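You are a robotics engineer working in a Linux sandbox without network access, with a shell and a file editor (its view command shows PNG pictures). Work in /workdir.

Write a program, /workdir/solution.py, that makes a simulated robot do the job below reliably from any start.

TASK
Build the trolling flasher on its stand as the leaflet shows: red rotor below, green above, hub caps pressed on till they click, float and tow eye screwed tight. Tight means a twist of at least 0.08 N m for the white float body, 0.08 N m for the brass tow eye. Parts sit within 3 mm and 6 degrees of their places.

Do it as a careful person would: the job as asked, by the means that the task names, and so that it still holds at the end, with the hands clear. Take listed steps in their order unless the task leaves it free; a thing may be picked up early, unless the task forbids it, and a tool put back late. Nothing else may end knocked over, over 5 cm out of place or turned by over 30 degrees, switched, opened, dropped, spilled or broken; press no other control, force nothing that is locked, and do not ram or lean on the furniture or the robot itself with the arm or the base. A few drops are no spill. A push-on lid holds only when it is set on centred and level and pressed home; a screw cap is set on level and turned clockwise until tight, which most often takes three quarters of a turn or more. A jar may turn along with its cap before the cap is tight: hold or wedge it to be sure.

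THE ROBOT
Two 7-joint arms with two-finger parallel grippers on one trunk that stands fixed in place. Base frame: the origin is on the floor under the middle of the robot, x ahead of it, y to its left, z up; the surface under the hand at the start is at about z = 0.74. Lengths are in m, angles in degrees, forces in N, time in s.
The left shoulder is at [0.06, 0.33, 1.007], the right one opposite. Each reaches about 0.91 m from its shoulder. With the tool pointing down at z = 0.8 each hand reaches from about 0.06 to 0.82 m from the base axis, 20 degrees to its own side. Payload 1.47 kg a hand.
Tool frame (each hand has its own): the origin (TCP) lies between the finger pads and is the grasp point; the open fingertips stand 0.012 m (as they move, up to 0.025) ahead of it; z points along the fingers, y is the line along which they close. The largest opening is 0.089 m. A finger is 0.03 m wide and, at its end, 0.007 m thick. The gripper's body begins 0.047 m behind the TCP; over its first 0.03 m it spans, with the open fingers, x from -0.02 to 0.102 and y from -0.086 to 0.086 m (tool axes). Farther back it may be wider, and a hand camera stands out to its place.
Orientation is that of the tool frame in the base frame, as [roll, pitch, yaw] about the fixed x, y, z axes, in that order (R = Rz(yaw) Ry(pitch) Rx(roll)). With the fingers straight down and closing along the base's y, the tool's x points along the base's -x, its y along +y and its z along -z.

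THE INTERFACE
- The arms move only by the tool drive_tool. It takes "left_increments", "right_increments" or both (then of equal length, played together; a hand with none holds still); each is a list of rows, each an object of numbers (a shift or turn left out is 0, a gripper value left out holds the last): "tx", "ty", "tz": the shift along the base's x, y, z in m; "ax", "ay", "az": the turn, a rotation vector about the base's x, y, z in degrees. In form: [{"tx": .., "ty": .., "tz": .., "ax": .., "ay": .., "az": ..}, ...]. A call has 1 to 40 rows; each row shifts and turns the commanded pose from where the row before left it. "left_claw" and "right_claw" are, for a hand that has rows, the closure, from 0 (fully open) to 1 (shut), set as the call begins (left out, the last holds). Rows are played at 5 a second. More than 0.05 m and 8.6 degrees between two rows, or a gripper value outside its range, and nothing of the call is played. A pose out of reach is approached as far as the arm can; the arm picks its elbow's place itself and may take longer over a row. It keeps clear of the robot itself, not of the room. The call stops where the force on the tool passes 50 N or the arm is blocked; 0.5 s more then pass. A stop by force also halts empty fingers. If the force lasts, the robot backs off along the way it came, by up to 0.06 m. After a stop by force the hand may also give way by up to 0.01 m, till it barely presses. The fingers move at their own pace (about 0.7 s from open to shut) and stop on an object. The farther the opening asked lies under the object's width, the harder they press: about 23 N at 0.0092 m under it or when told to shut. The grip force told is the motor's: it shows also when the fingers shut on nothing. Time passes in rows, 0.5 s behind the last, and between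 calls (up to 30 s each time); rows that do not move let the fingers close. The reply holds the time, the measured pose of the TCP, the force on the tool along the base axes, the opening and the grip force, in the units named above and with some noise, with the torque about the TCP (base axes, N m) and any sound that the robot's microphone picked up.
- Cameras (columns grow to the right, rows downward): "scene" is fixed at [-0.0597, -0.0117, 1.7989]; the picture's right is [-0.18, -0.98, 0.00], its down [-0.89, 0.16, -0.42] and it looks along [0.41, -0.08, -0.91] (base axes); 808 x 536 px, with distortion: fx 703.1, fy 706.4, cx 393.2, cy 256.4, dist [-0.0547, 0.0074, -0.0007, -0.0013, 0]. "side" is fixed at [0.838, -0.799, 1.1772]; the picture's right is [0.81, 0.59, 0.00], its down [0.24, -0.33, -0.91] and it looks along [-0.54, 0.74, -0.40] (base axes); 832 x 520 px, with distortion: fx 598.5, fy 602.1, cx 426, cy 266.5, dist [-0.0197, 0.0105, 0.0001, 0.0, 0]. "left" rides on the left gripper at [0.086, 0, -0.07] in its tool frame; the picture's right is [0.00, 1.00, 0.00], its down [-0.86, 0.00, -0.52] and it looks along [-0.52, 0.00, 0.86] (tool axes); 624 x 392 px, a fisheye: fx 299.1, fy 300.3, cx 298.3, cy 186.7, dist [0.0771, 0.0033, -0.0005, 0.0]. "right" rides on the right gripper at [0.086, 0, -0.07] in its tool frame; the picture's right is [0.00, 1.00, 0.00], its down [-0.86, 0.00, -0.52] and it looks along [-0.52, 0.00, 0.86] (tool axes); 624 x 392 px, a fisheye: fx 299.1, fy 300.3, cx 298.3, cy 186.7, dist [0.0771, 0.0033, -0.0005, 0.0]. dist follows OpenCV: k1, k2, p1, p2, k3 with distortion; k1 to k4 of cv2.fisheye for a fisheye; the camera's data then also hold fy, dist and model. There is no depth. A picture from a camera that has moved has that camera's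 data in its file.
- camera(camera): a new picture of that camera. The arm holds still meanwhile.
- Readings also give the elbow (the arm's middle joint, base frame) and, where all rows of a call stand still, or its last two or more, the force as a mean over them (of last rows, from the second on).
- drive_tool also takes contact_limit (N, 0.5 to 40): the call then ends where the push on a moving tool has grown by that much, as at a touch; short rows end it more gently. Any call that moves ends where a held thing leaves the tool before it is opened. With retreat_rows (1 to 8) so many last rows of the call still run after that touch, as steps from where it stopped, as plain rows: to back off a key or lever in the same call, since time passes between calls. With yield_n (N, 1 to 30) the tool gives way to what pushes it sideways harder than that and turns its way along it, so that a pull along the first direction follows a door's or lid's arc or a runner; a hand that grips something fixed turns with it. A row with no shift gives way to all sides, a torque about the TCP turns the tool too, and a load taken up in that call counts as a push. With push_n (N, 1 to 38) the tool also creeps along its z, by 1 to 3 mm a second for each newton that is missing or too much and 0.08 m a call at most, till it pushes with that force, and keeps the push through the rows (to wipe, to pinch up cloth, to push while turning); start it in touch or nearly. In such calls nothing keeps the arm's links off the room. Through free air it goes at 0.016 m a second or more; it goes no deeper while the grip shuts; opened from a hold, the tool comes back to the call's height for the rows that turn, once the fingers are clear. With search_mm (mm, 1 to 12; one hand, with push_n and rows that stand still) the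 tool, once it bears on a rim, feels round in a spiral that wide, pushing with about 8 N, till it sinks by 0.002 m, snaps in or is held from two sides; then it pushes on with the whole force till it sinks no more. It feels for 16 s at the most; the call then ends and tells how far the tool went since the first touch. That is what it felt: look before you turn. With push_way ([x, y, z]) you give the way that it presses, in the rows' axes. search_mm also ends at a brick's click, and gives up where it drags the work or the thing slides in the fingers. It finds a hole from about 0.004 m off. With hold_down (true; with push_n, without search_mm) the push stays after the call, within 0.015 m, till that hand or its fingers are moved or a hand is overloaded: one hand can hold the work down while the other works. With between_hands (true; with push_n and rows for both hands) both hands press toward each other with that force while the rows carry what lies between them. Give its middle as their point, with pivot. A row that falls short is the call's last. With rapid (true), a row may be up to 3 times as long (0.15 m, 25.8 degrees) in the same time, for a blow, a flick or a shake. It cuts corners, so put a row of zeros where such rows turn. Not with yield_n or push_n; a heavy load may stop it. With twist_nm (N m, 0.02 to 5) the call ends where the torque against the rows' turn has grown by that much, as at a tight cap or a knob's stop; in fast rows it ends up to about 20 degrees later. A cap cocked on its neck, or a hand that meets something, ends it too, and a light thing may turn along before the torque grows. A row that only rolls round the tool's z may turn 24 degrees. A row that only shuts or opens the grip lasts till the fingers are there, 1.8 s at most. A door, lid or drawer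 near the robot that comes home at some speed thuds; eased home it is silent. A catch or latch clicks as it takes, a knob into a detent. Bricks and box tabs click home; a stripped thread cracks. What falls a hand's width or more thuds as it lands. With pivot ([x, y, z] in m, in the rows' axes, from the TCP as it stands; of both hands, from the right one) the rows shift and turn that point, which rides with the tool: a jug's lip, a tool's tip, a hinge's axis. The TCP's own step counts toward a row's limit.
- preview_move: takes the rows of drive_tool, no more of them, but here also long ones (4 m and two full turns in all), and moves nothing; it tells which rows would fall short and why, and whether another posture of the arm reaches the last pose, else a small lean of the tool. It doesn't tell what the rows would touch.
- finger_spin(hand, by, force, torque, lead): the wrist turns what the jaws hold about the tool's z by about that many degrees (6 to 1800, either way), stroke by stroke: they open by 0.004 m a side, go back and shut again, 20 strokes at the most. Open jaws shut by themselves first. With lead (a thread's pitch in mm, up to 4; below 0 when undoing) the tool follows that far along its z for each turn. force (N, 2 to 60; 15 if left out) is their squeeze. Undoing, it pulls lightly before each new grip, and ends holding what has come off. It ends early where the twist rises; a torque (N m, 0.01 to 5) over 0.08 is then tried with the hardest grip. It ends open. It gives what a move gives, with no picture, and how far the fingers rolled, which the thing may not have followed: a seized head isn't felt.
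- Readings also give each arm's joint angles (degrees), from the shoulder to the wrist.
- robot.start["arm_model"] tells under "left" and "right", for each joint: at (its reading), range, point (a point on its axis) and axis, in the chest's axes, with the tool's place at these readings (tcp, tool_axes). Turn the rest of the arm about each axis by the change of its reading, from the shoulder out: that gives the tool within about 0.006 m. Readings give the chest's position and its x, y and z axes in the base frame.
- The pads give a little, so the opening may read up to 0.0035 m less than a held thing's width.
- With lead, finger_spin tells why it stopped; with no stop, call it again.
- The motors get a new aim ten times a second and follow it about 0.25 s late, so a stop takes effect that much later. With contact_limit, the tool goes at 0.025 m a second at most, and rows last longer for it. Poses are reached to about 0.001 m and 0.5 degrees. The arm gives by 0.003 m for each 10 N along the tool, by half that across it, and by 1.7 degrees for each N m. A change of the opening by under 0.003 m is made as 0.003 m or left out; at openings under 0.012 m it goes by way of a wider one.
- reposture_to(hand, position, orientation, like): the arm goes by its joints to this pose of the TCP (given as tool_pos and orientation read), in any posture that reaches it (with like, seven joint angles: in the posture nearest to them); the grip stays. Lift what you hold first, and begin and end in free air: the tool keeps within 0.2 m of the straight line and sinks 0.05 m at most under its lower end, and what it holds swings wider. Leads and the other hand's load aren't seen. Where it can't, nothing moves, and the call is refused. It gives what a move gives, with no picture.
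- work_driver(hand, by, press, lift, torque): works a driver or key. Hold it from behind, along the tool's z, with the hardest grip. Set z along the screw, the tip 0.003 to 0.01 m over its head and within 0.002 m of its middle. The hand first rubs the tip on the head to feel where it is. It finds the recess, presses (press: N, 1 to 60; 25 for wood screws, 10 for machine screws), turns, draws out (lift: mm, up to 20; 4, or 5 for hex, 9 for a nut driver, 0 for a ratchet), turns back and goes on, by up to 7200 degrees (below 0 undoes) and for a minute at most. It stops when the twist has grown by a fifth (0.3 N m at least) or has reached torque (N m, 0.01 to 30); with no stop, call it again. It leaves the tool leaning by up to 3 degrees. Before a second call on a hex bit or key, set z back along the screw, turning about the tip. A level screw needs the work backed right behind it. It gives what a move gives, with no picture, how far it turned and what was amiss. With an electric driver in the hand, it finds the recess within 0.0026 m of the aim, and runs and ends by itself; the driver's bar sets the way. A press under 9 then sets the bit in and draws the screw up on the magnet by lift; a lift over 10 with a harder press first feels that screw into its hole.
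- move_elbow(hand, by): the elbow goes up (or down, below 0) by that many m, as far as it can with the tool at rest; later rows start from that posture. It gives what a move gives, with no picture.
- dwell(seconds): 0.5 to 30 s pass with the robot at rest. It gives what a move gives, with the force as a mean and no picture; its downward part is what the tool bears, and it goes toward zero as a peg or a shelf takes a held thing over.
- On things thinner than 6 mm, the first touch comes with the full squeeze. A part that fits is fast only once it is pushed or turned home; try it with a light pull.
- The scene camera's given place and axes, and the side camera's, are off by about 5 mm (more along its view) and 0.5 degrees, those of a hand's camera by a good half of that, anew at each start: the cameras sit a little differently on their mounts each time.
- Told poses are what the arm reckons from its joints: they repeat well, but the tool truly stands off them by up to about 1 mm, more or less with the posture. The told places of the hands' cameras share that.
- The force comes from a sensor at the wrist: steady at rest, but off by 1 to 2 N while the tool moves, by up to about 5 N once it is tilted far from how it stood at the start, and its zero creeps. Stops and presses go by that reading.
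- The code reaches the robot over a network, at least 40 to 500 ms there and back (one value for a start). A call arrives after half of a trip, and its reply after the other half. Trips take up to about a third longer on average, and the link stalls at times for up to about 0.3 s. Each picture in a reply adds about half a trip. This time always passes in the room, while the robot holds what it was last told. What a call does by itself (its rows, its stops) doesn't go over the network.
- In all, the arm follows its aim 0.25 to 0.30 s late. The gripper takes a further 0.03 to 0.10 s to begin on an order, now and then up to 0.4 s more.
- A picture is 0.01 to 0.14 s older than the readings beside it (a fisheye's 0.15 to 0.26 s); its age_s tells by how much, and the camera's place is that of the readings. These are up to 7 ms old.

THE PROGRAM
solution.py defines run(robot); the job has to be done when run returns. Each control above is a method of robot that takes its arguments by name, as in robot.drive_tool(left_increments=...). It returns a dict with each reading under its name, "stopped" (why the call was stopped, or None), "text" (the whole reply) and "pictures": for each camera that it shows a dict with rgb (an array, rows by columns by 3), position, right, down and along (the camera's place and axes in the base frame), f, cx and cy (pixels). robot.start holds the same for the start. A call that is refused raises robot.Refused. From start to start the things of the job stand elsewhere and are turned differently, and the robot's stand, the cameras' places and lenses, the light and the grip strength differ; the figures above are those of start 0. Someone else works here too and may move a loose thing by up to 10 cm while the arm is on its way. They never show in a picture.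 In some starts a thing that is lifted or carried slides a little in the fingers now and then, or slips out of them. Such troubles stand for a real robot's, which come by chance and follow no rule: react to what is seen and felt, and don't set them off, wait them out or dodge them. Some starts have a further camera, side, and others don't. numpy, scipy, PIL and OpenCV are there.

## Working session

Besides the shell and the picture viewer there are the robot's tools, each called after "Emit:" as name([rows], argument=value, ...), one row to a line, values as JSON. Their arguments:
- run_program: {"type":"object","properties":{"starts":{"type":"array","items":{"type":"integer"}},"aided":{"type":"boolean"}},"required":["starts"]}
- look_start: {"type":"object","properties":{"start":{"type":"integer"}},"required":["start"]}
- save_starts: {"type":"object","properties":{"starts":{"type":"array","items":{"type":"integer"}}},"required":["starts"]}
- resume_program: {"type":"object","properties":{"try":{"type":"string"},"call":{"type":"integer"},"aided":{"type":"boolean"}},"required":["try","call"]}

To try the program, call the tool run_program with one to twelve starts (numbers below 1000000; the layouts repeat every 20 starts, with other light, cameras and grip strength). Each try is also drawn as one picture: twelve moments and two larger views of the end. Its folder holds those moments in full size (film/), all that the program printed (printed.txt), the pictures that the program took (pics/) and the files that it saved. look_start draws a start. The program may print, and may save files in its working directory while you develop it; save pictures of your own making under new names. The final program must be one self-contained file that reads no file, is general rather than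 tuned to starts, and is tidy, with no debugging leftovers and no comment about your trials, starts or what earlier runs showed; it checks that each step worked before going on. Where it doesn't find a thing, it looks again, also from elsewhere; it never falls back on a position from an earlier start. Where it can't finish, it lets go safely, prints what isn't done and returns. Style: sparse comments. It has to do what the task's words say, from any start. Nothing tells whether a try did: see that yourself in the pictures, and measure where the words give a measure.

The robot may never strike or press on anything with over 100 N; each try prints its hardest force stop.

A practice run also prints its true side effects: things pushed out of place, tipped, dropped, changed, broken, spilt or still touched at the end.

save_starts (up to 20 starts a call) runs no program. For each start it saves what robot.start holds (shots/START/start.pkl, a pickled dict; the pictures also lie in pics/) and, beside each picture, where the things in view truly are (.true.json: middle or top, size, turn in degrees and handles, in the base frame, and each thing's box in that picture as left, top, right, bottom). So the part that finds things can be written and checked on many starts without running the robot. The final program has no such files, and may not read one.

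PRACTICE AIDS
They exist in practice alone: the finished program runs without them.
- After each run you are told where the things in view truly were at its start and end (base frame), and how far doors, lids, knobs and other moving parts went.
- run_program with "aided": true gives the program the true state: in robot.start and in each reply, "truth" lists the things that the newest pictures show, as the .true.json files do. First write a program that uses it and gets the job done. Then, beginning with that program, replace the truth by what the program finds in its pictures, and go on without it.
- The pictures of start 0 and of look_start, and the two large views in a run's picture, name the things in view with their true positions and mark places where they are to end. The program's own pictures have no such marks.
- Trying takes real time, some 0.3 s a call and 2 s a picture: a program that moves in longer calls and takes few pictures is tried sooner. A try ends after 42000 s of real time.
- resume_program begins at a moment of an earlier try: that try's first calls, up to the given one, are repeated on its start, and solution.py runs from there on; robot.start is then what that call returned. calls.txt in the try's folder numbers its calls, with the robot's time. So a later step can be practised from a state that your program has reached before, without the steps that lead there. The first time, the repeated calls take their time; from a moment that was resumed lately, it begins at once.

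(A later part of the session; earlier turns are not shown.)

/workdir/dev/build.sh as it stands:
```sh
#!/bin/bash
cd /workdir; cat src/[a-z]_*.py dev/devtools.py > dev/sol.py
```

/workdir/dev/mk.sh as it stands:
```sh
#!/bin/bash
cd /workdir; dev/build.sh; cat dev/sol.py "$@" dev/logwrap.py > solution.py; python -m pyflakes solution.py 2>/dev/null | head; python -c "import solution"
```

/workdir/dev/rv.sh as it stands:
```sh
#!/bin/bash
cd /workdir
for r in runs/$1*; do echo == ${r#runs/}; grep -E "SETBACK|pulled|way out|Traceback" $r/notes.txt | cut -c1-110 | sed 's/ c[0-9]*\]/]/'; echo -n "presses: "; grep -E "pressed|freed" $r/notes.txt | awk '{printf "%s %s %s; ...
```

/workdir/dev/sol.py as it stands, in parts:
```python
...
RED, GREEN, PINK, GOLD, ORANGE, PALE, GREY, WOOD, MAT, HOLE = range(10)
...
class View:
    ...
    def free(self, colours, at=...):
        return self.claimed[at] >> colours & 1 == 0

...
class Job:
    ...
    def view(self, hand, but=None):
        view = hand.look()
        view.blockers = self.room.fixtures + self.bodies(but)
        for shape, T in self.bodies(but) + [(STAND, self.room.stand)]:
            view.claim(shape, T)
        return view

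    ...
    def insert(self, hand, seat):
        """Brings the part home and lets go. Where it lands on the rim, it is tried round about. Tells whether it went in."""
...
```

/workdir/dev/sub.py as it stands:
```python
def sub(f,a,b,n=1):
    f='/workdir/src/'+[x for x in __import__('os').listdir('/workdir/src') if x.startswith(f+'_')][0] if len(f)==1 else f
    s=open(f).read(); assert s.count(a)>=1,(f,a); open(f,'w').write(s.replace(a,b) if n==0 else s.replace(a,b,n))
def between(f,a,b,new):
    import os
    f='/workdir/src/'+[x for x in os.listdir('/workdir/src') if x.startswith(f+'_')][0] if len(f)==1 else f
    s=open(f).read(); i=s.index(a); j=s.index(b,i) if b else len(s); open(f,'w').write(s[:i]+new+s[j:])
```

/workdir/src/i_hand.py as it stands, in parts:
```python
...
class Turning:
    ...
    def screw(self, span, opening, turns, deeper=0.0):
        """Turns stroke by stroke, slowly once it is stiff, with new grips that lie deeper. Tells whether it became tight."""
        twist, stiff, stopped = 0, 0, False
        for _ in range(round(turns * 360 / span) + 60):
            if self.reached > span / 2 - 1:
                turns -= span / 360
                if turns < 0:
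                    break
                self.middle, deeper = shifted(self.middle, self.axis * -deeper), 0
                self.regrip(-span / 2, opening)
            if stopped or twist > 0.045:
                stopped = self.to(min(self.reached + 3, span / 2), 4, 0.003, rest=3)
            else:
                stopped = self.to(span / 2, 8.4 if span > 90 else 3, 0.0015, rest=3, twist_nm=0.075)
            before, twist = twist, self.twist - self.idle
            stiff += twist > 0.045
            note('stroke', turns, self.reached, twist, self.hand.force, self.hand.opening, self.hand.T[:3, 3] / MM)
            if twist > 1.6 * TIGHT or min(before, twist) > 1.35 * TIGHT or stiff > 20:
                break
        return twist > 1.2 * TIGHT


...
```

```bash
cd /workdir; grep -n -i "bead" tmp/tr_notes8.txt | cut -c1-140 | head -30; ls tmp/mock10 | tail -3; cat tmp/mc3.py | head -60; ls tmp/hem | head; cat dev/aims.py | head -50
```

```text
14:[20 t33 c5] ======== step 1 bead []
16:[27 t41 c7] examined bead flat 364.05 moved [-0.19 -0.03 -0.5 ] tilt 0.01 0.02 0.99 0.85
21:[34 t50 c8] ======== step 1 bead ['right']
27:[43 t67 c10] on tower bead [ 0.03 -0.26 0.06] [-0.44 -0.05 1.41] 0.94 0.9
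160:[285 t455 c44] ======== step 9 bead []
169:[301 t478 c45] ======== step 9 bead []
170:[306 t484 c48] examined bead flat 369.68 moved [-0.01 0.07 -0.23] tilt 0.02 0.01 1.0 0.94
175:[313 t493 c51] ======== step 9 bead ['left']
180:[322 t512 c52] on tower bead [ 3.81 -0.21 4.33] [-0.58 0.9 -8.86] 0.0 0.16
182:[329 t519 c54] on tower bead [-4.73 -1.63 11.19] [-0.23 -0.37 -0.21] 0.0 0.18
183:[329 t519 c54] SETBACK Lost the bead is not in its place
184:[329 t519 c54] ======== step 9 bead []
186:[332 t522 c55] on tower bead [-4.48 -2.24 12.49] [ 0.3 -0.37 2.08] 0.0 0.18
187:[337 t527 c57] examined bead flat 363.01 moved [-0.13 0.19 -0.28] tilt 0.01 0.02 0.99 0.9
192:[344 t537 c59] ======== step 9 bead ['left']
216:[370 t572 c61] on tower bead [ 1.25 -1.51 -0.19] [ 0.26 0.68 -14.87] 1.0 0.94
351:[600 t898 c107] ======== step 16 bead []
352:[600 t898 c108] SETBACK Lost there is no bead to be had
353:[600 t898 c108] ======== step 16 bead []
354:[600 t898 c110] SETBACK Lost there is no bead to be had
355:[600 t898 c110] ======== step 16 bead []
356:[600 t898 c111] SETBACK Lost there is no bead to be had
357:[600 t898 c111] ======== step 16 bead []
358:[600 t898 c113] SETBACK Lost there is no bead to be had
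359:[600 t898 c113] ======== step 16 bead []
360:[600 t898 c115] SETBACK Lost there is no bead to be had
361:[600 t898 c115] ======== step 16 bead []
362:[600 t898 c116] SETBACK Lost there is no bead to be had
363:[600 t898 c116] ======== step 16 bead []
364:[600 t898 c118] SETBACK Lost there is no bead to be had
state_0496.pkl
state_0507.pkl
state_0518.pkl
import sys,glob; sys.path[:0]=['/workdir/dev','/workdir/tmp']
from mc2 import *
def plan(job,t):
    for rough in (0,1):
        g=rough_grasps(t.kind,t.T) if rough else grasps_of(t.kind)
        if plan_pick(job.holds(t,g),'move',lambda h:0,lambda h,g:(0,)): return 'rough' if rough else 'move'
for f in sorted(glob.glob('tmp/hem/*.pkl')):
    m,job,t=load(f); t0=time.process_time(); a=plan(job,t); t1=time.process_time()-t0; b=[]
    if not a:
        base=[p.T for p in job.tower.parts]
        for s in (22,45,67):
            for p,T in zip(job.tower.parts,base):
                if p.kind.sort=='vane': p.T=turned(T,turn(Z*s),job.room.stand[:3,3])
            b.append(plan(job,t))
    d=t.core-job.room.stand[:3,3]
    print(f[8:-4],len(job.tower.parts),t.kind.sort,'r',round(norm(d[:2])/MM),'az',round(heading(d)),a,round(t1),b,flush=True)
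1_11.pkl
1_13.pkl
1_14.pkl
1_16.pkl
1_23.pkl
1_24.pkl
1_3.pkl
1_30.pkl
1_35.pkl
1_4.pkl
import sys,re; sys.path[:0]=['/workdir/dev','/workdir']
from util import *
import sol
OLD=[16,48,60,72,72,72,72,84,94,138,150,162,162,162,162,174,184,196]
NAMES={'keel':'keel','bead':'bead','red hub':'red rotor','green hub':'green rotor','red vane':'red leaf','green vane':'green leaf','red cap':'red hub cap','green cap':'green hub cap'}
MID={'keel':(0,0,43.5),'bead':(0,0,6),'hub':(0,0,12),'cap':(0,0,5.2),'vane':(37.25,0,1.8)}
class Fake:
    Refused=Exception
def job_at(R,n):
    """A Job in the state of the last checkpoint before call n, with that call's readings."""
    rb=Fake(); rb.start=R.L[0][2]; job=Job(rb); st=R.state(n)
    job.room=job.tower.room=st['room']; job.loose,job.tower.parts=st['loose'],st['parts']; job.__dict__.update(st.get('extra',{}))
    if isinstance(job.offered,bool): job.offered=None
    if R.dir.split('/')[-1]<'013':
        for k,p in enumerate(job.tower.parts): p.T=shifted(p.T,Z*(STEPS[k][1]-OLD[k])*MM)
    for h in job.hands: h.__dict__.update(st['hands'][h.name]); h.read(R.reading(n))
    for h in job.hands: h.sent=h.told
    return job
def mockjob(w,n):
    rb=Fake(); rb.start=pickle.load(open(f'/workdir/shots/{w}/start.pkl','rb')); job=Job(rb); st=load_state(f'/workdir/tmp/mock{w}/state_{n:04d}.pkl')
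    job.room=job.tower.room=st['room']; job.loose,job.tower.parts=st['loose'],st['parts']; job.__dict__.update(st['extra'])
    for h in job.hands: h.__dict__.update(st['hands'][h.name])
    return job
def feed(R,job,ns):
    """Makes the hands' next looks return the pictures of these calls."""
    q={}
    for n in ns: q[R.L[n][1]['camera']]=n
    def camera(camera): return {'pictures':{camera:withrgb(R.L[q[camera]][2]['pictures'][camera])}}
    job.rig.robot.camera=camera
    for h in job.hands: h.read(R.reading(ns[0])); h.sent=h.told
def episodes(name):
    """Lists of the calls at which the aims of one set_on ended."""
    out=[]; prev=''
    for l in open(f'/workdir/runs/{name}/notes.txt'):
        m=re.match(r'\[(\d+) .*?\] (\S+)',l)
        if not m: continue
        if m[2].startswith('====='): out.append([])
        if m[2]=='grip' and prev=='sight': out[-1].append(int(m[1]))
        if m[2] not in('slid?','spun?'): prev=m[2]
    return [e for e in out if e]
def truth_at(R,n): return next(x[2]['truth'] for x in R.L[n::-1] if isinstance(x[2],dict) and 'truth' in x[2])
def error(R,n,job,hand,D):
    tr=truth_at(R,n); k=hand.held
    def near(name,P):
        c=[np.array(t['centre']) for t in tr if NAMES.get(name,'?') in t['name']]
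        c=min(c,key=lambda c:norm(c-P)) if c else None
        return c if c is not None and norm(c-P)<0.012 else None
    if k.sort not in MID: return None
    P=apply(hand.T@hand.grip,np.array(MID[k.sort])*MM); t=near(k.name,P)
    if t is None: return None
```

```bash
cd /workdir; cat > tmp/ed.py <<'E'
import sys; sys.path.insert(0,'/workdir/dev')
from sub import sub,between
sub('f',"weight = area * np.where(colours == PALE, 0.5, 1)\n","weight = area * np.where(colours == PALE, 0.5, 1) * np.where(view.free(colours, (uv[:, 1], uv[:, 0])), 1, 0.5)\n")
E
python tmp/ed.py; dev/build.sh; export OMP_NUM_THREADS=1; (SURVEY=1 python dev/mock.py 3 | cut -c1-200) & python dev/mock.py 6 9 | cut -c1-200; wait; grep -h stroke tmp/mock6/notes.txt | awk '{printf "(%s %s %s) ", $5,$6,$7}'
```

```text
start 3 The flasher is built.
  sim 948 calls 631 pics 158 twists [np.float64(0.12), np.float64(0.13)] cpu 113
[412 t596 c82] SETBACK Blocked the right hand has no free way
[420 t607 c84] SETBACK Blocked the right hand has no free way
[557 t798 c107] SETBACK Setback the eye had to be moved into the open
start 6 The flasher is built.
  sim 949 calls 618 pics 139 twists [np.float64(0.13), np.float64(0.14)] cpu 79
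start 9 The flasher is built.
  sim 891 calls 576 pics 135 twists [np.float64(0.11), np.float64(0.13)] cpu 76
(3.7 90.0 0.02) (3.2 90.0 -0.04) (2.7 90.0 0.0) (2.2 90.0 -0.03) (1.7 90.0 -0.02) (1.2 90.0 0.04) (0.7 90.0 0.0) (0.2 90.0 -0.01) (5 -3.0 0.08) (5 0.0 0.11) (5 3.0 0.1) (5 6.0 0.13) (5 9.0 0.12) (5.5 90.0 0.04) (5.0 90.0 -0.01) (4.5 90.0 -0.01) (4.0 90.0 0.0) (3.5 90.0 0.01) (3.0 90.0 0.0) (2.5 90.0 -0.0) (2.0 0.0 0.13) (2.0 3.0 0.15) 
```

```bash
cd /workdir; sed -i 's/min(before, twist) > 1.35 \* TIGHT/min(before, twist) > 1.45 * TIGHT/' src/i_hand.py; dev/mk.sh; rm -f tmp/resume.txt; cp -r src tmp/src_c11
```

```text
(no output)
```

Emit:
run_program(starts=[103,105,106,109,110,111])

```text
start 103: the program ran to its end; ended at 1116 s after 682 calls; force stops 0; side effects: none; picture: runs/016_start103/film.png
truly, at the start (base frame, m): rigging stand middle [0.337, 0.042, 0.756], turned 111.0 degrees; yellow keel weight middle [0.35, 0.211, 0.795], turned -19.0 degrees; pink spacer bead middle [0.388, 0.303, 0.758], turned -107.0 degrees; pink spacer bead middle [0.421, 0.189, 0.746], turned -146.0 degrees; pink spacer bead middle [0.285, -0.103, 0.758], turned -169.0 degrees; red rotor hub middle [0.361, 0.445, 0.764], turned -178.0 degrees; red leaf vane middle [0.282, 0.511, 0.75], turned 147.0 degrees; red leaf vane middle [0.456, 0.371, 0.766], turned 0.0 degrees; red leaf vane middle [0.456, 0.309, 0.766], turned 0.0 degrees; red leaf vane middle [0.456, 0.247, 0.766], turned 0.0 degrees; green rotor hub middle [0.34, -0.288, 0.764], turned -90.0 degrees; green leaf vane middle [0.457, -0.107, 0.766], turned 0.0 degrees; green leaf vane middle [0.501, -0.189, 0.761], turned 54.0 degrees; green leaf vane middle [0.224,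 -0.215, 0.75], turned -105.0 degrees; green leaf vane middle [0.438, -0.334, 0.752], turned -105.0 degrees; red hub cap middle [0.34, 0.354, 0.757], turned -90.0 degrees
truly, at the end (base frame, m): rigging stand middle [0.337, 0.042, 0.756], turned 111.0 degrees; yellow keel weight middle [0.337, 0.042, 0.799], turned -70.0 degrees; pink spacer bead middle [0.338, 0.042, 0.934], turned 124.0 degrees; pink spacer bead middle [0.337, 0.042, 0.794], turned 95.0 degrees; pink spacer bead middle [0.337, 0.041, 0.887], turned -116.0 degrees; red rotor hub middle [0.337, 0.042, 0.812], turned 108.0 degrees; red leaf vane middle [0.321, 0.093, 0.814], turned 108.0 degrees; red leaf vane middle [0.389, 0.055, 0.814], turned 13.0 degrees; red leaf vane middle [0.288, 0.022, 0.814], turned -156.0 degrees; red leaf vane middle [0.354, -0.009, 0.814], turned -72.0 degrees; green rotor hub middle [0.338, 0.042, 0.905], turned -67.0 degrees; green leaf vane middle [0.288, 0.021, 0.907], turned -157.0 degrees; green leaf vane middle [0.317, 0.091, 0.906], turned 113.0 degrees; green leaf vane middle [0.358, -0.007, 0.906], turned -67.0 degrees; green leaf vane middle [0.387, 0.063, 0.906], turned 23.0 degrees; red hub cap middle [0.337, 0.042, 0.83], turned 101.0 degrees
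The flasher is built.
cpu 123 calls 682 MB 341

start 105: the program ran to its end; ended at 1385 s after 789 calls; force stops 0; side effects: none; picture: runs/016_start105/film.png
truly, at the start (base frame, m): rigging stand middle [0.516, -0.001, 0.756], turned -90.0 degrees; yellow keel weight middle [0.408, 0.082, 0.783], turned 53.0 degrees; pink spacer bead middle [0.438, 0.258, 0.758], turned 115.0 degrees; pink spacer bead middle [0.426, 0.003, 0.746], turned -166.0 degrees; pink spacer bead middle [0.467, -0.213, 0.758], turned -125.0 degrees; red rotor hub middle [0.37, 0.302, 0.763], turned -90.0 degrees; red leaf vane middle [0.569, 0.471, 0.75], turned 3.0 degrees; red leaf vane middle [0.556, 0.321, 0.766], turned 0.0 degrees; red leaf vane middle [0.473, 0.478, 0.75], turned 61.0 degrees; red leaf vane middle [0.494, 0.139, 0.75], turned -13.0 degrees; green rotor hub middle [0.411, -0.349, 0.764], turned 85.0 degrees; green leaf vane middle [0.588, -0.14, 0.762], turned 58.0 degrees; green leaf vane middle [0.48, -0.391, 0.752], turned -110.0 degrees; green leaf vane middle [0.557, -0.281, 0.766], turned 0.0 degrees; green leaf vane middle [0.602, -0.335, 0.762], turned 2.0 degrees; red hub cap middle [0.44, 0.304, 0.757], turned -90.0 degrees
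truly, at the end (base frame, m): rigging stand middle [0.516, -0.001, 0.756], turned -90.0 degrees; yellow keel weight middle [0.516, -0.001, 0.799], turned 88.0 degrees; pink spacer bead middle [0.515, -0.001, 0.934], turned -74.0 degrees; pink spacer bead middle [0.515, -0.001, 0.794], turned 35.0 degrees; pink spacer bead middle [0.516, -0.001, 0.887], turned -63.0 degrees; red rotor hub middle [0.516, -0.001, 0.812], turned -93.0 degrees; red leaf vane middle [0.513, -0.055, 0.814], turned -92.0 degrees; red leaf vane middle [0.569, -0.005, 0.814], turned -3.0 degrees; red leaf vane middle [0.518, 0.052, 0.814], turned 87.0 degrees; red leaf vane middle [0.462, 0.001, 0.814], turned 177.0 degrees; green rotor hub middle [0.515, -0.001, 0.905], turned -175.0 degrees; green leaf vane middle [0.569, 0.004, 0.906], turned 5.0 degrees; green leaf vane middle [0.51, 0.052, 0.906], turned 95.0 degrees; green leaf vane middle [0.52, -0.055, 0.906], turned -85.0 degrees; green leaf vane middle [0.462, -0.007, 0.906], turned -174.0 degrees; red hub cap middle [0.516, -0.001, 0.83], turned 174.0 degrees
The flasher is built.
cpu 154 calls 789 MB 345

start 106: the program ran to its end; ended at 1287 s after 763 calls; force stops 0; side effects: none; picture: runs/016_start106/film.png
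truly, at the start (base frame, m): rigging stand middle [0.338, -0.014, 0.756], turned 104.0 degrees; yellow keel weight middle [0.36, 0.21, 0.797], turned -90.0 degrees; pink spacer bead middle [0.461, 0.18, 0.758], turned 131.0 degrees; pink spacer bead middle [0.31, 0.195, 0.758], turned -90.0 degrees; pink spacer bead middle [0.32, -0.14, 0.758], turned 92.0 degrees; red rotor hub middle [0.364, 0.438, 0.76], turned 172.0 degrees; red leaf vane middle [0.442, 0.441, 0.75], turned 167.0 degrees; red leaf vane middle [0.456, 0.321, 0.766], turned 0.0 degrees; red leaf vane middle [0.456, 0.259, 0.766], turned 0.0 degrees; red leaf vane middle [0.378, 0.142, 0.75], turned 147.0 degrees; green rotor hub middle [0.325, -0.35, 0.764], turned 57.0 degrees; green leaf vane middle [0.478, -0.146, 0.762], turned 47.0 degrees; green leaf vane middle [0.226, -0.364, 0.75], turned -89.0 degrees; green leaf vane middle [0.457, -0.281, 0.766], turned 0.0 degrees; green leaf vane middle [0.457, -0.343, 0.766], turned 0.0 degrees; red hub cap middle [0.34, 0.304, 0.757], turned -90.0 degrees
truly, at the end (base frame, m): rigging stand middle [0.338, -0.014, 0.756], turned 104.0 degrees; yellow keel weight middle [0.338, -0.014, 0.799], turned 102.0 degrees; pink spacer bead middle [0.338, -0.014, 0.887], turned -63.0 degrees; pink spacer bead middle [0.338, -0.014, 0.934], turned -81.0 degrees; pink spacer bead middle [0.338, -0.014, 0.794], turned 146.0 degrees; red rotor hub middle [0.338, -0.015, 0.812], turned 174.0 degrees; red leaf vane middle [0.343, 0.038, 0.814], turned 85.0 degrees; red leaf vane middle [0.391, -0.019, 0.814], turned -3.0 degrees; red leaf vane middle [0.332, -0.068, 0.814], turned -97.0 degrees; red leaf vane middle [0.285, -0.01, 0.814], turned 176.0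 degrees; green rotor hub middle [0.339, -0.014, 0.905], turned -160.0 degrees; green leaf vane middle [0.389, 0.004, 0.906], turned 19.0 degrees; green leaf vane middle [0.321, 0.036, 0.906], turned 110.0 degrees; green leaf vane middle [0.288, -0.032, 0.906], turned -161.0 degrees; green leaf vane middle [0.357, -0.064, 0.906], turned -70.0 degrees; red hub cap middle [0.338, -0.015, 0.831], turned -148.0 degrees
The flasher is built.
cpu 180 calls 763 MB 346

start 109: the program ran to its end; ended at 1119 s after 634 calls; force stops 0; side effects: none; picture: runs/016_start109/film.png
truly, at the start (base frame, m): rigging stand middle [0.492, 0.014, 0.756], turned 173.0 degrees; yellow keel weight middle [0.476, 0.148, 0.746], turned -14.0 degrees; pink spacer bead middle [0.578, 0.482, 0.746], turned 91.0 degrees; pink spacer bead middle [0.46, 0.146, 0.746], turned 72.0 degrees; pink spacer bead middle [0.464, -0.129, 0.758], turned -136.0 degrees; red rotor hub middle [0.442, 0.501, 0.752], turned 91.0 degrees; red leaf vane middle [0.427, 0.374, 0.752], turned -113.0 degrees; red leaf vane middle [0.606, 0.371, 0.766], turned 0.0 degrees; red leaf vane middle [0.407, 0.225, 0.752], turned 175.0 degrees; red leaf vane middle [0.606, 0.247, 0.766], turned 0.0 degrees; green rotor hub middle [0.446, -0.323, 0.764], turned 156.0 degrees; green leaf vane middle [0.607, -0.107, 0.766], turned 0.0 degrees; green leaf vane middle [0.607, -0.169, 0.766], turned 0.0 degrees; green leaf vane middle [0.607, -0.231, 0.766], turned 0.0 degrees; green leaf vane middle [0.564, -0.28, 0.765], turned 178.0 degrees; red hub cap middle [0.49, 0.354, 0.757], turned -90.0 degrees
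truly, at the end (base frame, m): rigging stand middle [0.492, 0.014, 0.756], turned 173.0 degrees; yellow keel weight middle [0.492, 0.014, 0.799], turned -9.0 degrees; pink spacer bead middle [0.493, 0.014, 0.934], turned -50.0 degrees; pink spacer bead middle [0.492, 0.014, 0.887], turned -34.0 degrees; red rotor hub middle [0.492, 0.014, 0.812], turned 84.0 degrees; red leaf vane middle [0.485, -0.039, 0.814], turned -98.0 degrees; red leaf vane middle [0.546, 0.008, 0.814], turned -6.0 degrees; red leaf vane middle [0.439, 0.02, 0.814], turned 174.0 degrees; red leaf vane middle [0.499, 0.068, 0.814], turned 83.0 degrees; green rotor hub middle [0.493, 0.014, 0.905], turned -20.0 degrees; green leaf vane middle [0.512, 0.065, 0.906], turned 70.0 degrees; green leaf vane middle [0.442, 0.033, 0.906], turned 160.0 degrees; green leaf vane middle [0.543, -0.004, 0.907], turned -20.0 degrees; green leaf vane middle [0.474, -0.036, 0.906], turned -111.0 degrees; red hub cap middle [0.492, 0.014, 0.83], turned -99.0 degrees; green hub cap middle [0.493, 0.014, 0.922], turned -11.0 degrees
The flasher is built.
cpu 116 calls 634 MB 338

start 110: the program ran to its end; ended at 1125 s after 607 calls; force stops 0; side effects: none; picture: runs/016_start110/film.png
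truly, at the start (base frame, m): rigging stand middle [0.342, 0.011, 0.756], turned 180.0 degrees; yellow keel weight middle [0.419, 0.103, 0.783], turned 12.0 degrees; pink spacer bead middle [0.29, 0.252, 0.758], turned -171.0 degrees; pink spacer bead middle [0.336, 0.195, 0.758], turned -163.0 degrees; pink spacer bead middle [0.31, -0.155, 0.758], turned -90.0 degrees; red rotor hub middle [0.385, 0.399, 0.764], turned 43.0 degrees; red leaf vane middle [0.503, 0.477, 0.753], turned 26.0 degrees; red leaf vane middle [0.471, 0.309, 0.766], turned -6.0 degrees; red leaf vane middle [0.465, 0.247, 0.766], turned -6.0 degrees; red leaf vane middle [0.458, 0.185, 0.766], turned -6.0 degrees; green rotor hub middle [0.289, -0.39, 0.761], turned -77.0 degrees; green leaf vane middle [0.457, -0.157, 0.766], turned 0.0 degrees; green leaf vane middle [0.457, -0.219, 0.766], turned 0.0 degrees; green leaf vane middle [0.457, -0.281, 0.766], turned 0.0 degrees; green leaf vane middle [0.457, -0.343, 0.766], turned 0.0 degrees; red hub cap middle [0.353, 0.304, 0.757], turned -96.0 degrees
truly, at the end (base frame, m): rigging stand middle [0.342, 0.011, 0.756], turned 180.0 degrees; yellow keel weight middle [0.342, 0.011, 0.799], turned -2.0 degrees; pink spacer bead middle [0.342, 0.011, 0.794], turned -161.0 degrees; pink spacer bead middle [0.342, 0.011, 0.934], turned 39.0 degrees; pink spacer bead middle [0.342, 0.011, 0.887], turned -32.0 degrees; red rotor hub middle [0.341, 0.012, 0.812], turned 1.0 degrees; red leaf vane middle [0.342, -0.042, 0.814], turned -88.0 degrees; red leaf vane middle [0.288, 0.01, 0.814], turned -179.0 degrees; red leaf vane middle [0.395, 0.013, 0.814], turned 1.0 degrees; red leaf vane middle [0.34, 0.065, 0.814], turned 91.0 degrees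; green rotor hub middle [0.341, 0.011, 0.905], turned 94.0 degrees; green leaf vane middle [0.394, 0.015, 0.907], turned 4.0 degrees; green leaf vane middle [0.345, -0.042, 0.907], turned -86.0 degrees; green leaf vane middle [0.337, 0.065, 0.907], turned 94.0 degrees; green leaf vane middle [0.288, 0.008, 0.907], turned -176.0 degrees; red hub cap middle [0.341, 0.012, 0.83], turned -25.0 degrees
The flasher is built.
cpu 126 calls 607 MB 367

start 111: the program ran to its end; ended at 641 s after 374 calls; force stops 0; side effects: none; picture: runs/016_start111/film.png
truly, at the start (base frame, m): rigging stand middle [0.418, 0.061, 0.756], turned -90.0 degrees; yellow keel weight middle [0.453, 0.186, 0.783], turned -53.0 degrees; pink spacer bead middle [0.458, 0.456, 0.758], turned -51.0 degrees; pink spacer bead middle [0.391, 0.156, 0.746], turned -55.0 degrees; pink spacer bead middle [0.329, -0.085, 0.758], turned -125.0 degrees; red rotor hub middle [0.32, 0.339, 0.761], turned -90.0 degrees; red leaf vane middle [0.561, 0.504, 0.753], turned 9.0 degrees; red leaf vane middle [0.516, 0.361, 0.766], turned -4.0 degrees; red leaf vane middle [0.511, 0.299, 0.766], turned -4.0 degrees; red leaf vane middle [0.506, 0.238, 0.766], turned -4.0 degrees; green rotor hub middle [0.309, -0.287, 0.76], turned -26.0 degrees; green leaf vane middle [0.507, -0.107, 0.766], turned 0.0 degrees; green leaf vane middle [0.507, -0.169, 0.766], turned 0.0 degrees; green leaf vane middle [0.507, -0.231, 0.766], turned 0.0 degrees; green leaf vane middle [0.383, -0.347, 0.752], turned -97.0 degrees; red hub cap middle [0.398, 0.353, 0.757], turned -94.0 degrees
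truly, at the end (base frame, m): 
Not done: red hub, red vane, red vane, red vane, red vane, red cap, float, bead, green hub, green vane, green vane, green vane, green vane, green cap, bead, eye (the red hub did not sit right)
cpu 57 calls 374 MB 264
```

```bash
cd /workdir; dev/rv.sh 016; grep -E "on tower red|=====" runs/016_start103/notes.txt | cut -c1-130 | head -30
```

```text
== 016_start103
[253 t379] pulled 90.0 -2.7
[465 t725] SETBACK Lost the green vane slipped out of the fingers
[603 t942] SETBACK Setback the eye had to be moved into the open
[635 t998] pulled 90.0 -3.9
presses: pressed 22 snap; pressed 22 snap; 
twists: 0.02 0.19 0.17 
downs per descent: 2 1 1 1 1 1 1 1 1 3 1 1 1 1 1 1 1 1
== 016_start105
[291 t472] pulled 90.0 -2.8
[504 t858] SETBACK Setback the green vane had to be moved into the open
[520 t890] SETBACK Lost the green vane slipped out of the fingers
[558 t953] SETBACK Lost the green vane slipped out of the fingers
[559 t954] SETBACK Setback the left arm was held up
[686 t1173] SETBACK Lost the eye slipped out of the fingers
[744 t1267] pulled 90.0 -3.6
presses: pressed 22 snap; pressed 22 snap; 
twists: 0.02 0.15 0.3 
downs per descent: 1 1 1 1 1 1 1 2 1 1 1 1 1 1 1 1 1 1
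== 016_start106
[145 t231] SETBACK Lost the red vane slipped out of the fingers
[304 t481] SETBACK Lost the float slipped out of the fingers
[349 t555] way out right [ 0.03 -0.05 0. ]
[350 t559] way out right [-0. 0. 0.07]
[373 t603] pulled 90.0 -2.7
[612 t1013] SETBACK Lost the green cap is not where it was
[719 t1176] pulled 90.0 -3.6
presses: freed 1.2 ; pressed 22 snap; pressed 22 snap; 
twists: 0.01 0.3 0.22 
downs per descent: 1 1 1 1 1 1 1 1 1 1 1 1 1 1 1 1 1 1
== 016_start109
[252 t413] pulled 90.0 -2.5
[518 t890] SETBACK Lost the eye slipped out of the fingers
[586 t1003] pulled 90.0 -3.7
presses: freed 1.75 ; pressed 22 ; pressed 31 snap; pressed 22 snap; 
twists: 0.02 0.13 0.23 
downs per descent: 1 1 1 1 1 1 2 1 1 1 1 1 1 1 1 1 1 1
== 016_start110
[191 t312] SETBACK Setback the tower has shifted
[197 t326] SETBACK Setback the tower has shifted
[260 t446] pulled 90.0 -2.6
[348 t638] SETBACK Lost the fingers missed the green hub
[565 t1010] pulled 90.0 -4.1
presses: pressed 22 snap; pressed 22 snap; 
twists: 0.02 0.14 0.14 
downs per descent: 1 1 1 1 1 1 1 2 1 1 1 1 1 1 1 1 1 1
== 016_start111
[120 t214] SETBACK Setback the red hub did not sit right
[163 t282] SETBACK Setback the red hub does not go in
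[189 t325] SETBACK Setback the red hub did not sit right
[232 t391] SETBACK Setback the red hub does not go in
[255 t433] SETBACK Setback the red hub did not sit right
[298 t501] SETBACK Setback the red hub does not go in
[323 t545] SETBACK Setback the red hub did not sit right
[345 t583] SETBACK Setback the red hub did not sit right
[368 t626] SETBACK Setback the red hub did not sit right
presses: 
twists: 
downs per descent: 1 1 1 19 1 19 1 19 1 1 1
[30 t31 c28] ======== step 0 keel []
[41 t71 c31] ======== step 0 keel ['left']
[53 t87 c31] ======== step 1 bead []
[65 t107 c34] ======== step 1 bead ['left']
[75 t122 c35] ======== step 2 red hub []
[87 t140 c38] ======== step 2 red hub ['left']
[99 t157 c39] on tower red hub [-0.2 -0.41 0.75] [-0.52 -0.72 -7.14] 0.98 0.77
[99 t157 c39] ======== step 3 red vane []
[113 t180 c41] ======== step 3 red vane ['left']
[122 t193 c42] ======== step 3 red vane ['right']
[134 t208 c42] on tower red vane [ 0.13 -0.2 0.03] [-0.13 1.77 0.32] 0.96 0.56
[134 t208 c42] ======== step 4 red vane []
[144 t224 c44] ======== step 4 red vane ['left']
[158 t242 c45] on tower red vane [ 0.76 -0.25 0.05] [0.54 1.29 0.7 ] 0.96 0.7
[158 t242 c45] ======== step 5 red vane []
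[169 t257 c46] ======== step 5 red vane ['left']
[180 t268 c47] on tower red vane [-0.59 0.23 0.29] [-0.21 0.15 0.16] 0.97 0.68
[180 t268 c47] ======== step 6 red vane []
[192 t284 c48] ======== step 6 red vane ['left']
[206 t303 c49] on tower red vane [ 0.17 -0.05 0.41] [-1.05 -0.17 0.3 ] 0.98 0.69
[206 t303 c50] ======== step 7 red cap []
[218 t320 c51] ======== step 7 red cap ['left']
[230 t340 c53] on tower red cap [0.2 0.06 0.73] [-0. -0.64 -2.37] 0.99 0.61
[230 t340 c53] ======== step 8 float []
[242 t359 c54] ======== step 8 float ['right']
[290 t473 c57] ======== step 9 bead []
[306 t498 c58] ======== step 9 bead []
[317 t519 c63] ======== step 9 bead ['right']
[334 t546 c64] ======== step 10 green hub []
[346 t563 c67] ======== step 10 green hub ['right']
```

```bash
cd /workdir; awk '/step 2 red hub/{p=1} p' runs/016_start111/notes.txt | grep -v stopped | sed 's/ c[0-9]*\]/]/' | cut -c1-150 | head -70
```

```text
[74 t128] ======== step 2 red hub []
[79 t137] examined red hub free 2701.69 moved [ 0.3 -0.96 -0.76] tilt 19.5 160.31 0.97 0.56
[79 t137] plan 5.38 left width 56 q 1.19 lean 25.38 pass model
[81 t141] last look [ 0.32 -0.4 -0.66] 0.17 0.99 0.71
[83 t146] at grasp [-0.43 -0.53 0.82] [-0.5 1.4 -0.3] gape 4.5
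[84 t148] shut 56.2 of 56 [-0.7 1.2 -0.4] 28.1
[85 t148] ======== step 2 red hub ['left']
[85 t148] hand over 1.74 width 56 q 0.98 at [0.37 0.3 0.82]
[91 t159] grip left [-0.28 0.45 0.11] [ 0.43 -1.19 0.28] judge 0.92 0.67 opening 56.2
[93 t164] at grasp [-0.33 0.29 0.74] [ 0.4 0.2 -0.2] gape 3.5
[94 t166] shut 56.6 of 56 [ 0.1 0.6 -0.1] 27.7
[96 t168] ======== step 2 red hub ['right']
[102 t182] sight [-1.31 0.34 0.6 ] [0.48 0.16 0.32] apart [1.03 0.28 0.06] 0.84 0.66
[102 t182] grip right [-0.77 0.06 -0.39] [ 0.38 -0. 0.33] judge 0.9 0.68 opening 56.6
[103 t184] before descent [-0.15 -0.35 46.38] entry 43.0 lean 30.4 0.0
[104 t189] down [-0.26 0.74 12.78] [-0.1 -0.1 1.1]
[108 t192] on tower red hub [-0.94 1.01 1.02] [ 1.37 -0.54 3.64] 0.75 0.19
[108 t192] making way for left
[113 t199] sight [ 1.38 -0.65 0.03] [-0.68 0.45 -1.91] apart [0. 0.03 0.15] 0.86 0.68
[113 t199] on tower red hub [ 1.39 -0.47 13.09] [-0.64 -0.92 1.63] 0.94 0.72
[113 t199] plan 0.98 right width 56 q 0.98 lean 0.31 set model
[113 t199] making way for right
[116 t206] last look [-1.12 0.26 0.75] 0.14 0.99 0.71
[118 t211] at grasp [-0.78 0.23 0.18] [0.1 0. 0. ] gape 4.5
[119 t213] shut 56.2 of 56 [0.1 0. 0. ] 27.5
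[120 t214] SETBACK Setback the red hub did not sit right
[120 t214] ======== step 2 red hub ['right']
[124 t218] sight [-1.53 0.45 0.23] [ 0.17 -0.27 -0.16] apart [ 2.05 -0.99 -0.85] 0.88 0.68
[124 t218] grip right [0.66 0.1 0.13] [-0.36 0.13 -0.27] judge 0.91 0.61 opening 56.2
[125 t220] before descent [-0.86 -0.3 50.13] entry 43.0 lean 0.58 5.1
[126 t221] down [-0.92 -0.33 50.03] [-0.1 0. -0.3]
[128 t224] down [ 0.7 -1.04 56.43] [ 0.2 -0.1 -0.3]
[130 t227] down [-0.3 1.16 56.23] [-0.1 -0.4 0.6]
[132 t232] down [-1.17 -0.93 50.12] [ 0.2 -0.5 0.5]
[134 t235] down [ 1.77 0.25 50.44] [ 0.3 -0.2 0.5]
[136 t238] down [-1.83 0.84 50.12] [ 0.2 -0.3 0.1]
[138 t241] down [ 0.68 -2.25 50.33] [-0.1 -0.5 0.4]
[140 t245] down [ 1.17 1.96 50.55] [0. 0.3 0.7]
[142 t248] down [-2.53 -1.43 50.41] [-0.2 -0.7 0.2]
[144 t251] down [ 2.41 -0.41 50.34] [ 0.2 -0.8 1.1]
[146 t255] down [-0.54 2.06 50.33] [0.2 0.2 0.9]
[148 t258] down [-1.42 -2.5 50.72] [ 0. -0.9 0.6]
[150 t261] down [ 2.58 1.36 50.25] [ 0.1 -0.5 0.5]
[152 t264] down [-3.34 0.94 50.21] [-0.1 -0.2 0.6]
[154 t267] down [ 2.07 -2.05 50.63] [ 0.5 -0.9 0.5]
[156 t271] down [ 0.37 2.4 50.54] [0.1 0.3 0.8]
[158 t274] down [-3.36 -2.03 50.51] [-0.4 -1. 0.6]
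[160 t277] down [ 3.64 -0.34 50.25] [-0.1 -0.7 0.3]
[162 t281] down [-2.8 2.45 50.33] [-0.3 0.2 0.8]
[163 t282] SETBACK Setback the red hub does not go in
[163 t282] ======== step 2 red hub ['right']
[163 t282] making way for right
[169 t290] sight [-0.17 0.2 0.35] [-0.62 0.11 0.12] apart [ 1.71 -1.42 -1.02] 0.88 0.73
[169 t290] slid? ((1294.07), (0.89), (0.58)) ((1293.37), (0.89), (0.57)) (0.00, 0.36)
[169 t290] grip right [ 0.13 -0.09 -0.13] [-0.14 0.38 -0.11] judge 0.89 0.58 opening 56.2
[170 t292] before descent [ 0.21 0.28 47.22] entry 43.0 lean 1.08 -0.5
[171 t297] down [-0.65 0.45 13.52] [ 0. -0.6 0.6]
[175 t299] on tower red hub [-0.7 0.56 1.62] [ 0.66 0.83 60.96] 0.77 0.19
[182 t309] sight [0.76 0.24 0.3 ] [-0.08 0.34 2.2 ] apart [ 0.14 -0.17 -0.06] 0.68 0.72
[182 t309] on tower red hub [ 0.01 0.65 12.78] [ 0.49 0.24 -2.26] 0.98 0.71
[182 t309] plan 0.98 right width 56 q 0.98 lean 0.89 set model
[182 t309] making way for right
[185 t318] last look [ 0.91 -0. 0.34] 0.12 0.98 0.69
[187 t322] at grasp [-0.18 -0.06 0.09] [ 0.3 -0.5 -0.2] gape 4.5
[188 t324] shut 56.6 of 56 [ 0.1 -0.4 0. ] 27.8
[189 t325] SETBACK Setback the red hub did not sit right
[189 t325] ======== step 2 red hub ['right']
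[193 t329] sight [ 0.17 0.49 -0.7 ] [ 0.13 -0.19 0.61] apart [ 1.08 -0.61 1.14] 0.86 0.65
[193 t329] grip right [-0.6 0.03 0.89] [ 0.69 -0. 0.11] judge 0.94 0.61 opening 56.6
[194 t331] before descent [-0.72 -0.02 49.73] entry 43.0 lean 0.2 4.6
```

```bash
cd /workdir; awk '/step 2 red hub/{exit} 1' runs/016_start111/notes.txt | grep -v stopped | sed 's/ c[0-9]*\]/]/' | cut -c1-150 | tail -22; ls runs/016_start111/show* | head -20 | xargs -n1 basename | tr '\n' ' '; python - <<'E'
import cv2,glob,numpy as np
f=sorted(glob.glob('/workdir/runs/016_start111/show_*'))
g=[x for x in f if 'placed' in x or 'aim' in x][:8]
ims=[cv2.imread(x) for x in g]
im=np.vstack([np.hstack(ims[k:k+2]) for k in range(0,8,2)]); cv2.imwrite('/workdir/tmp/m.jpg',im)
E
```

```text
[37 t71] last look [-0.03 -0.41 0.86] 0.19 0.83 0.77
[39 t76] at grasp [ 0.19 0.52 -0.39] [0.1 0.5 0. ] gape 4.5
[40 t77] shut 12.2 of 12 [ 0.3 0.3 -0.1] 27.9
[41 t78] ======== step 0 keel ['left']
[45 t85] sight [ 1.36 -0.82 0.99] [ 0.51 0.01 -0.27] apart [-3.76 3.11 -0.25] 0.96 0.66
[45 t85] grip left [-0.68 0.15 -0.06] [-0.03 -0.97 0. ] judge 0.91 0.72 opening 12.2
[46 t87] before descent [ 0.15 0.22 20.01] entry 16.0 lean 1.3 -1.8
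[47 t91] down [1.01 0.72 0.52] [-0.6 1. -0.2]
[51 t93] on tower keel [ 0.19 0.67 -0.61] [-0.12 -0.04 0.13] 0.9 0.8
[51 t93] ======== step 1 bead []
[56 t100] examined bead flat 312.87 moved [ 0.34 -0.76 0.41] tilt 0.01 0.01 0.98 0.47
[56 t100] plan 1.85 left width 14.8 q 1.44 lean 0.01 set model
[58 t104] last look [-0.07 0.28 0.62] 0.0 0.99 0.77
[60 t110] at grasp [-0.02 -0.17 -0.16] [ 0.1 0.6 -0.3] gape 4.5
[61 t111] shut 14.1 of 14.8 [ 0. 0.8 -0.3] 28.3
[62 t112] ======== step 1 bead ['left']
[62 t112] making way for left
[68 t121] sight [0.38 0.29 0.19] [-0.45 0.08 -1.18] apart [-1.25 0.37 0.24] 0.85 0.69
[68 t121] grip left [-0.23 0.27 0.48] [-0.08 -3.44 -0. ] judge 0.9 0.61 opening 14.1
[69 t123] before descent [-0.06 0.05 59.76] entry 55.0 lean 2.7 -0.4
[70 t126] down [ 0.18 0.34 48.96] [0.2 0.6 0.2]
[74 t128] on tower bead [-0.56 -0.29 0.3 ] [1.25 0.5 3.97] 0.86 0.75
show_0035_001_examine_keel.jpg show_0037_002_last_look.jpg show_0045_003_aim_keel.jpg show_0051_004_placed_keel.jpg show_0056_005_examine_bead.jpg show_0058_006_last_look.jpg show_0068_007_aim_bead.jpg show_0074_008_placed_bead.jpg show_0079_009_examine_red_hub.jpg show_0081_010_last_look.jpg show_0091_011_hand_over.jpg show_0102_012_aim_red_hub.jpg show_0108_013_placed_red_hub.jpg show_0113_014_placed_red_hub.jpg show_0116_015_last_look.jpg show_0124_016_aim_red_hub.jpg show_0169_017_aim_red_hub.jpg show_0175_018_placed_red_hub.jpg show_0182_019_placed_red_hub.jpg show_0185_020_last_look.jpg 
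```

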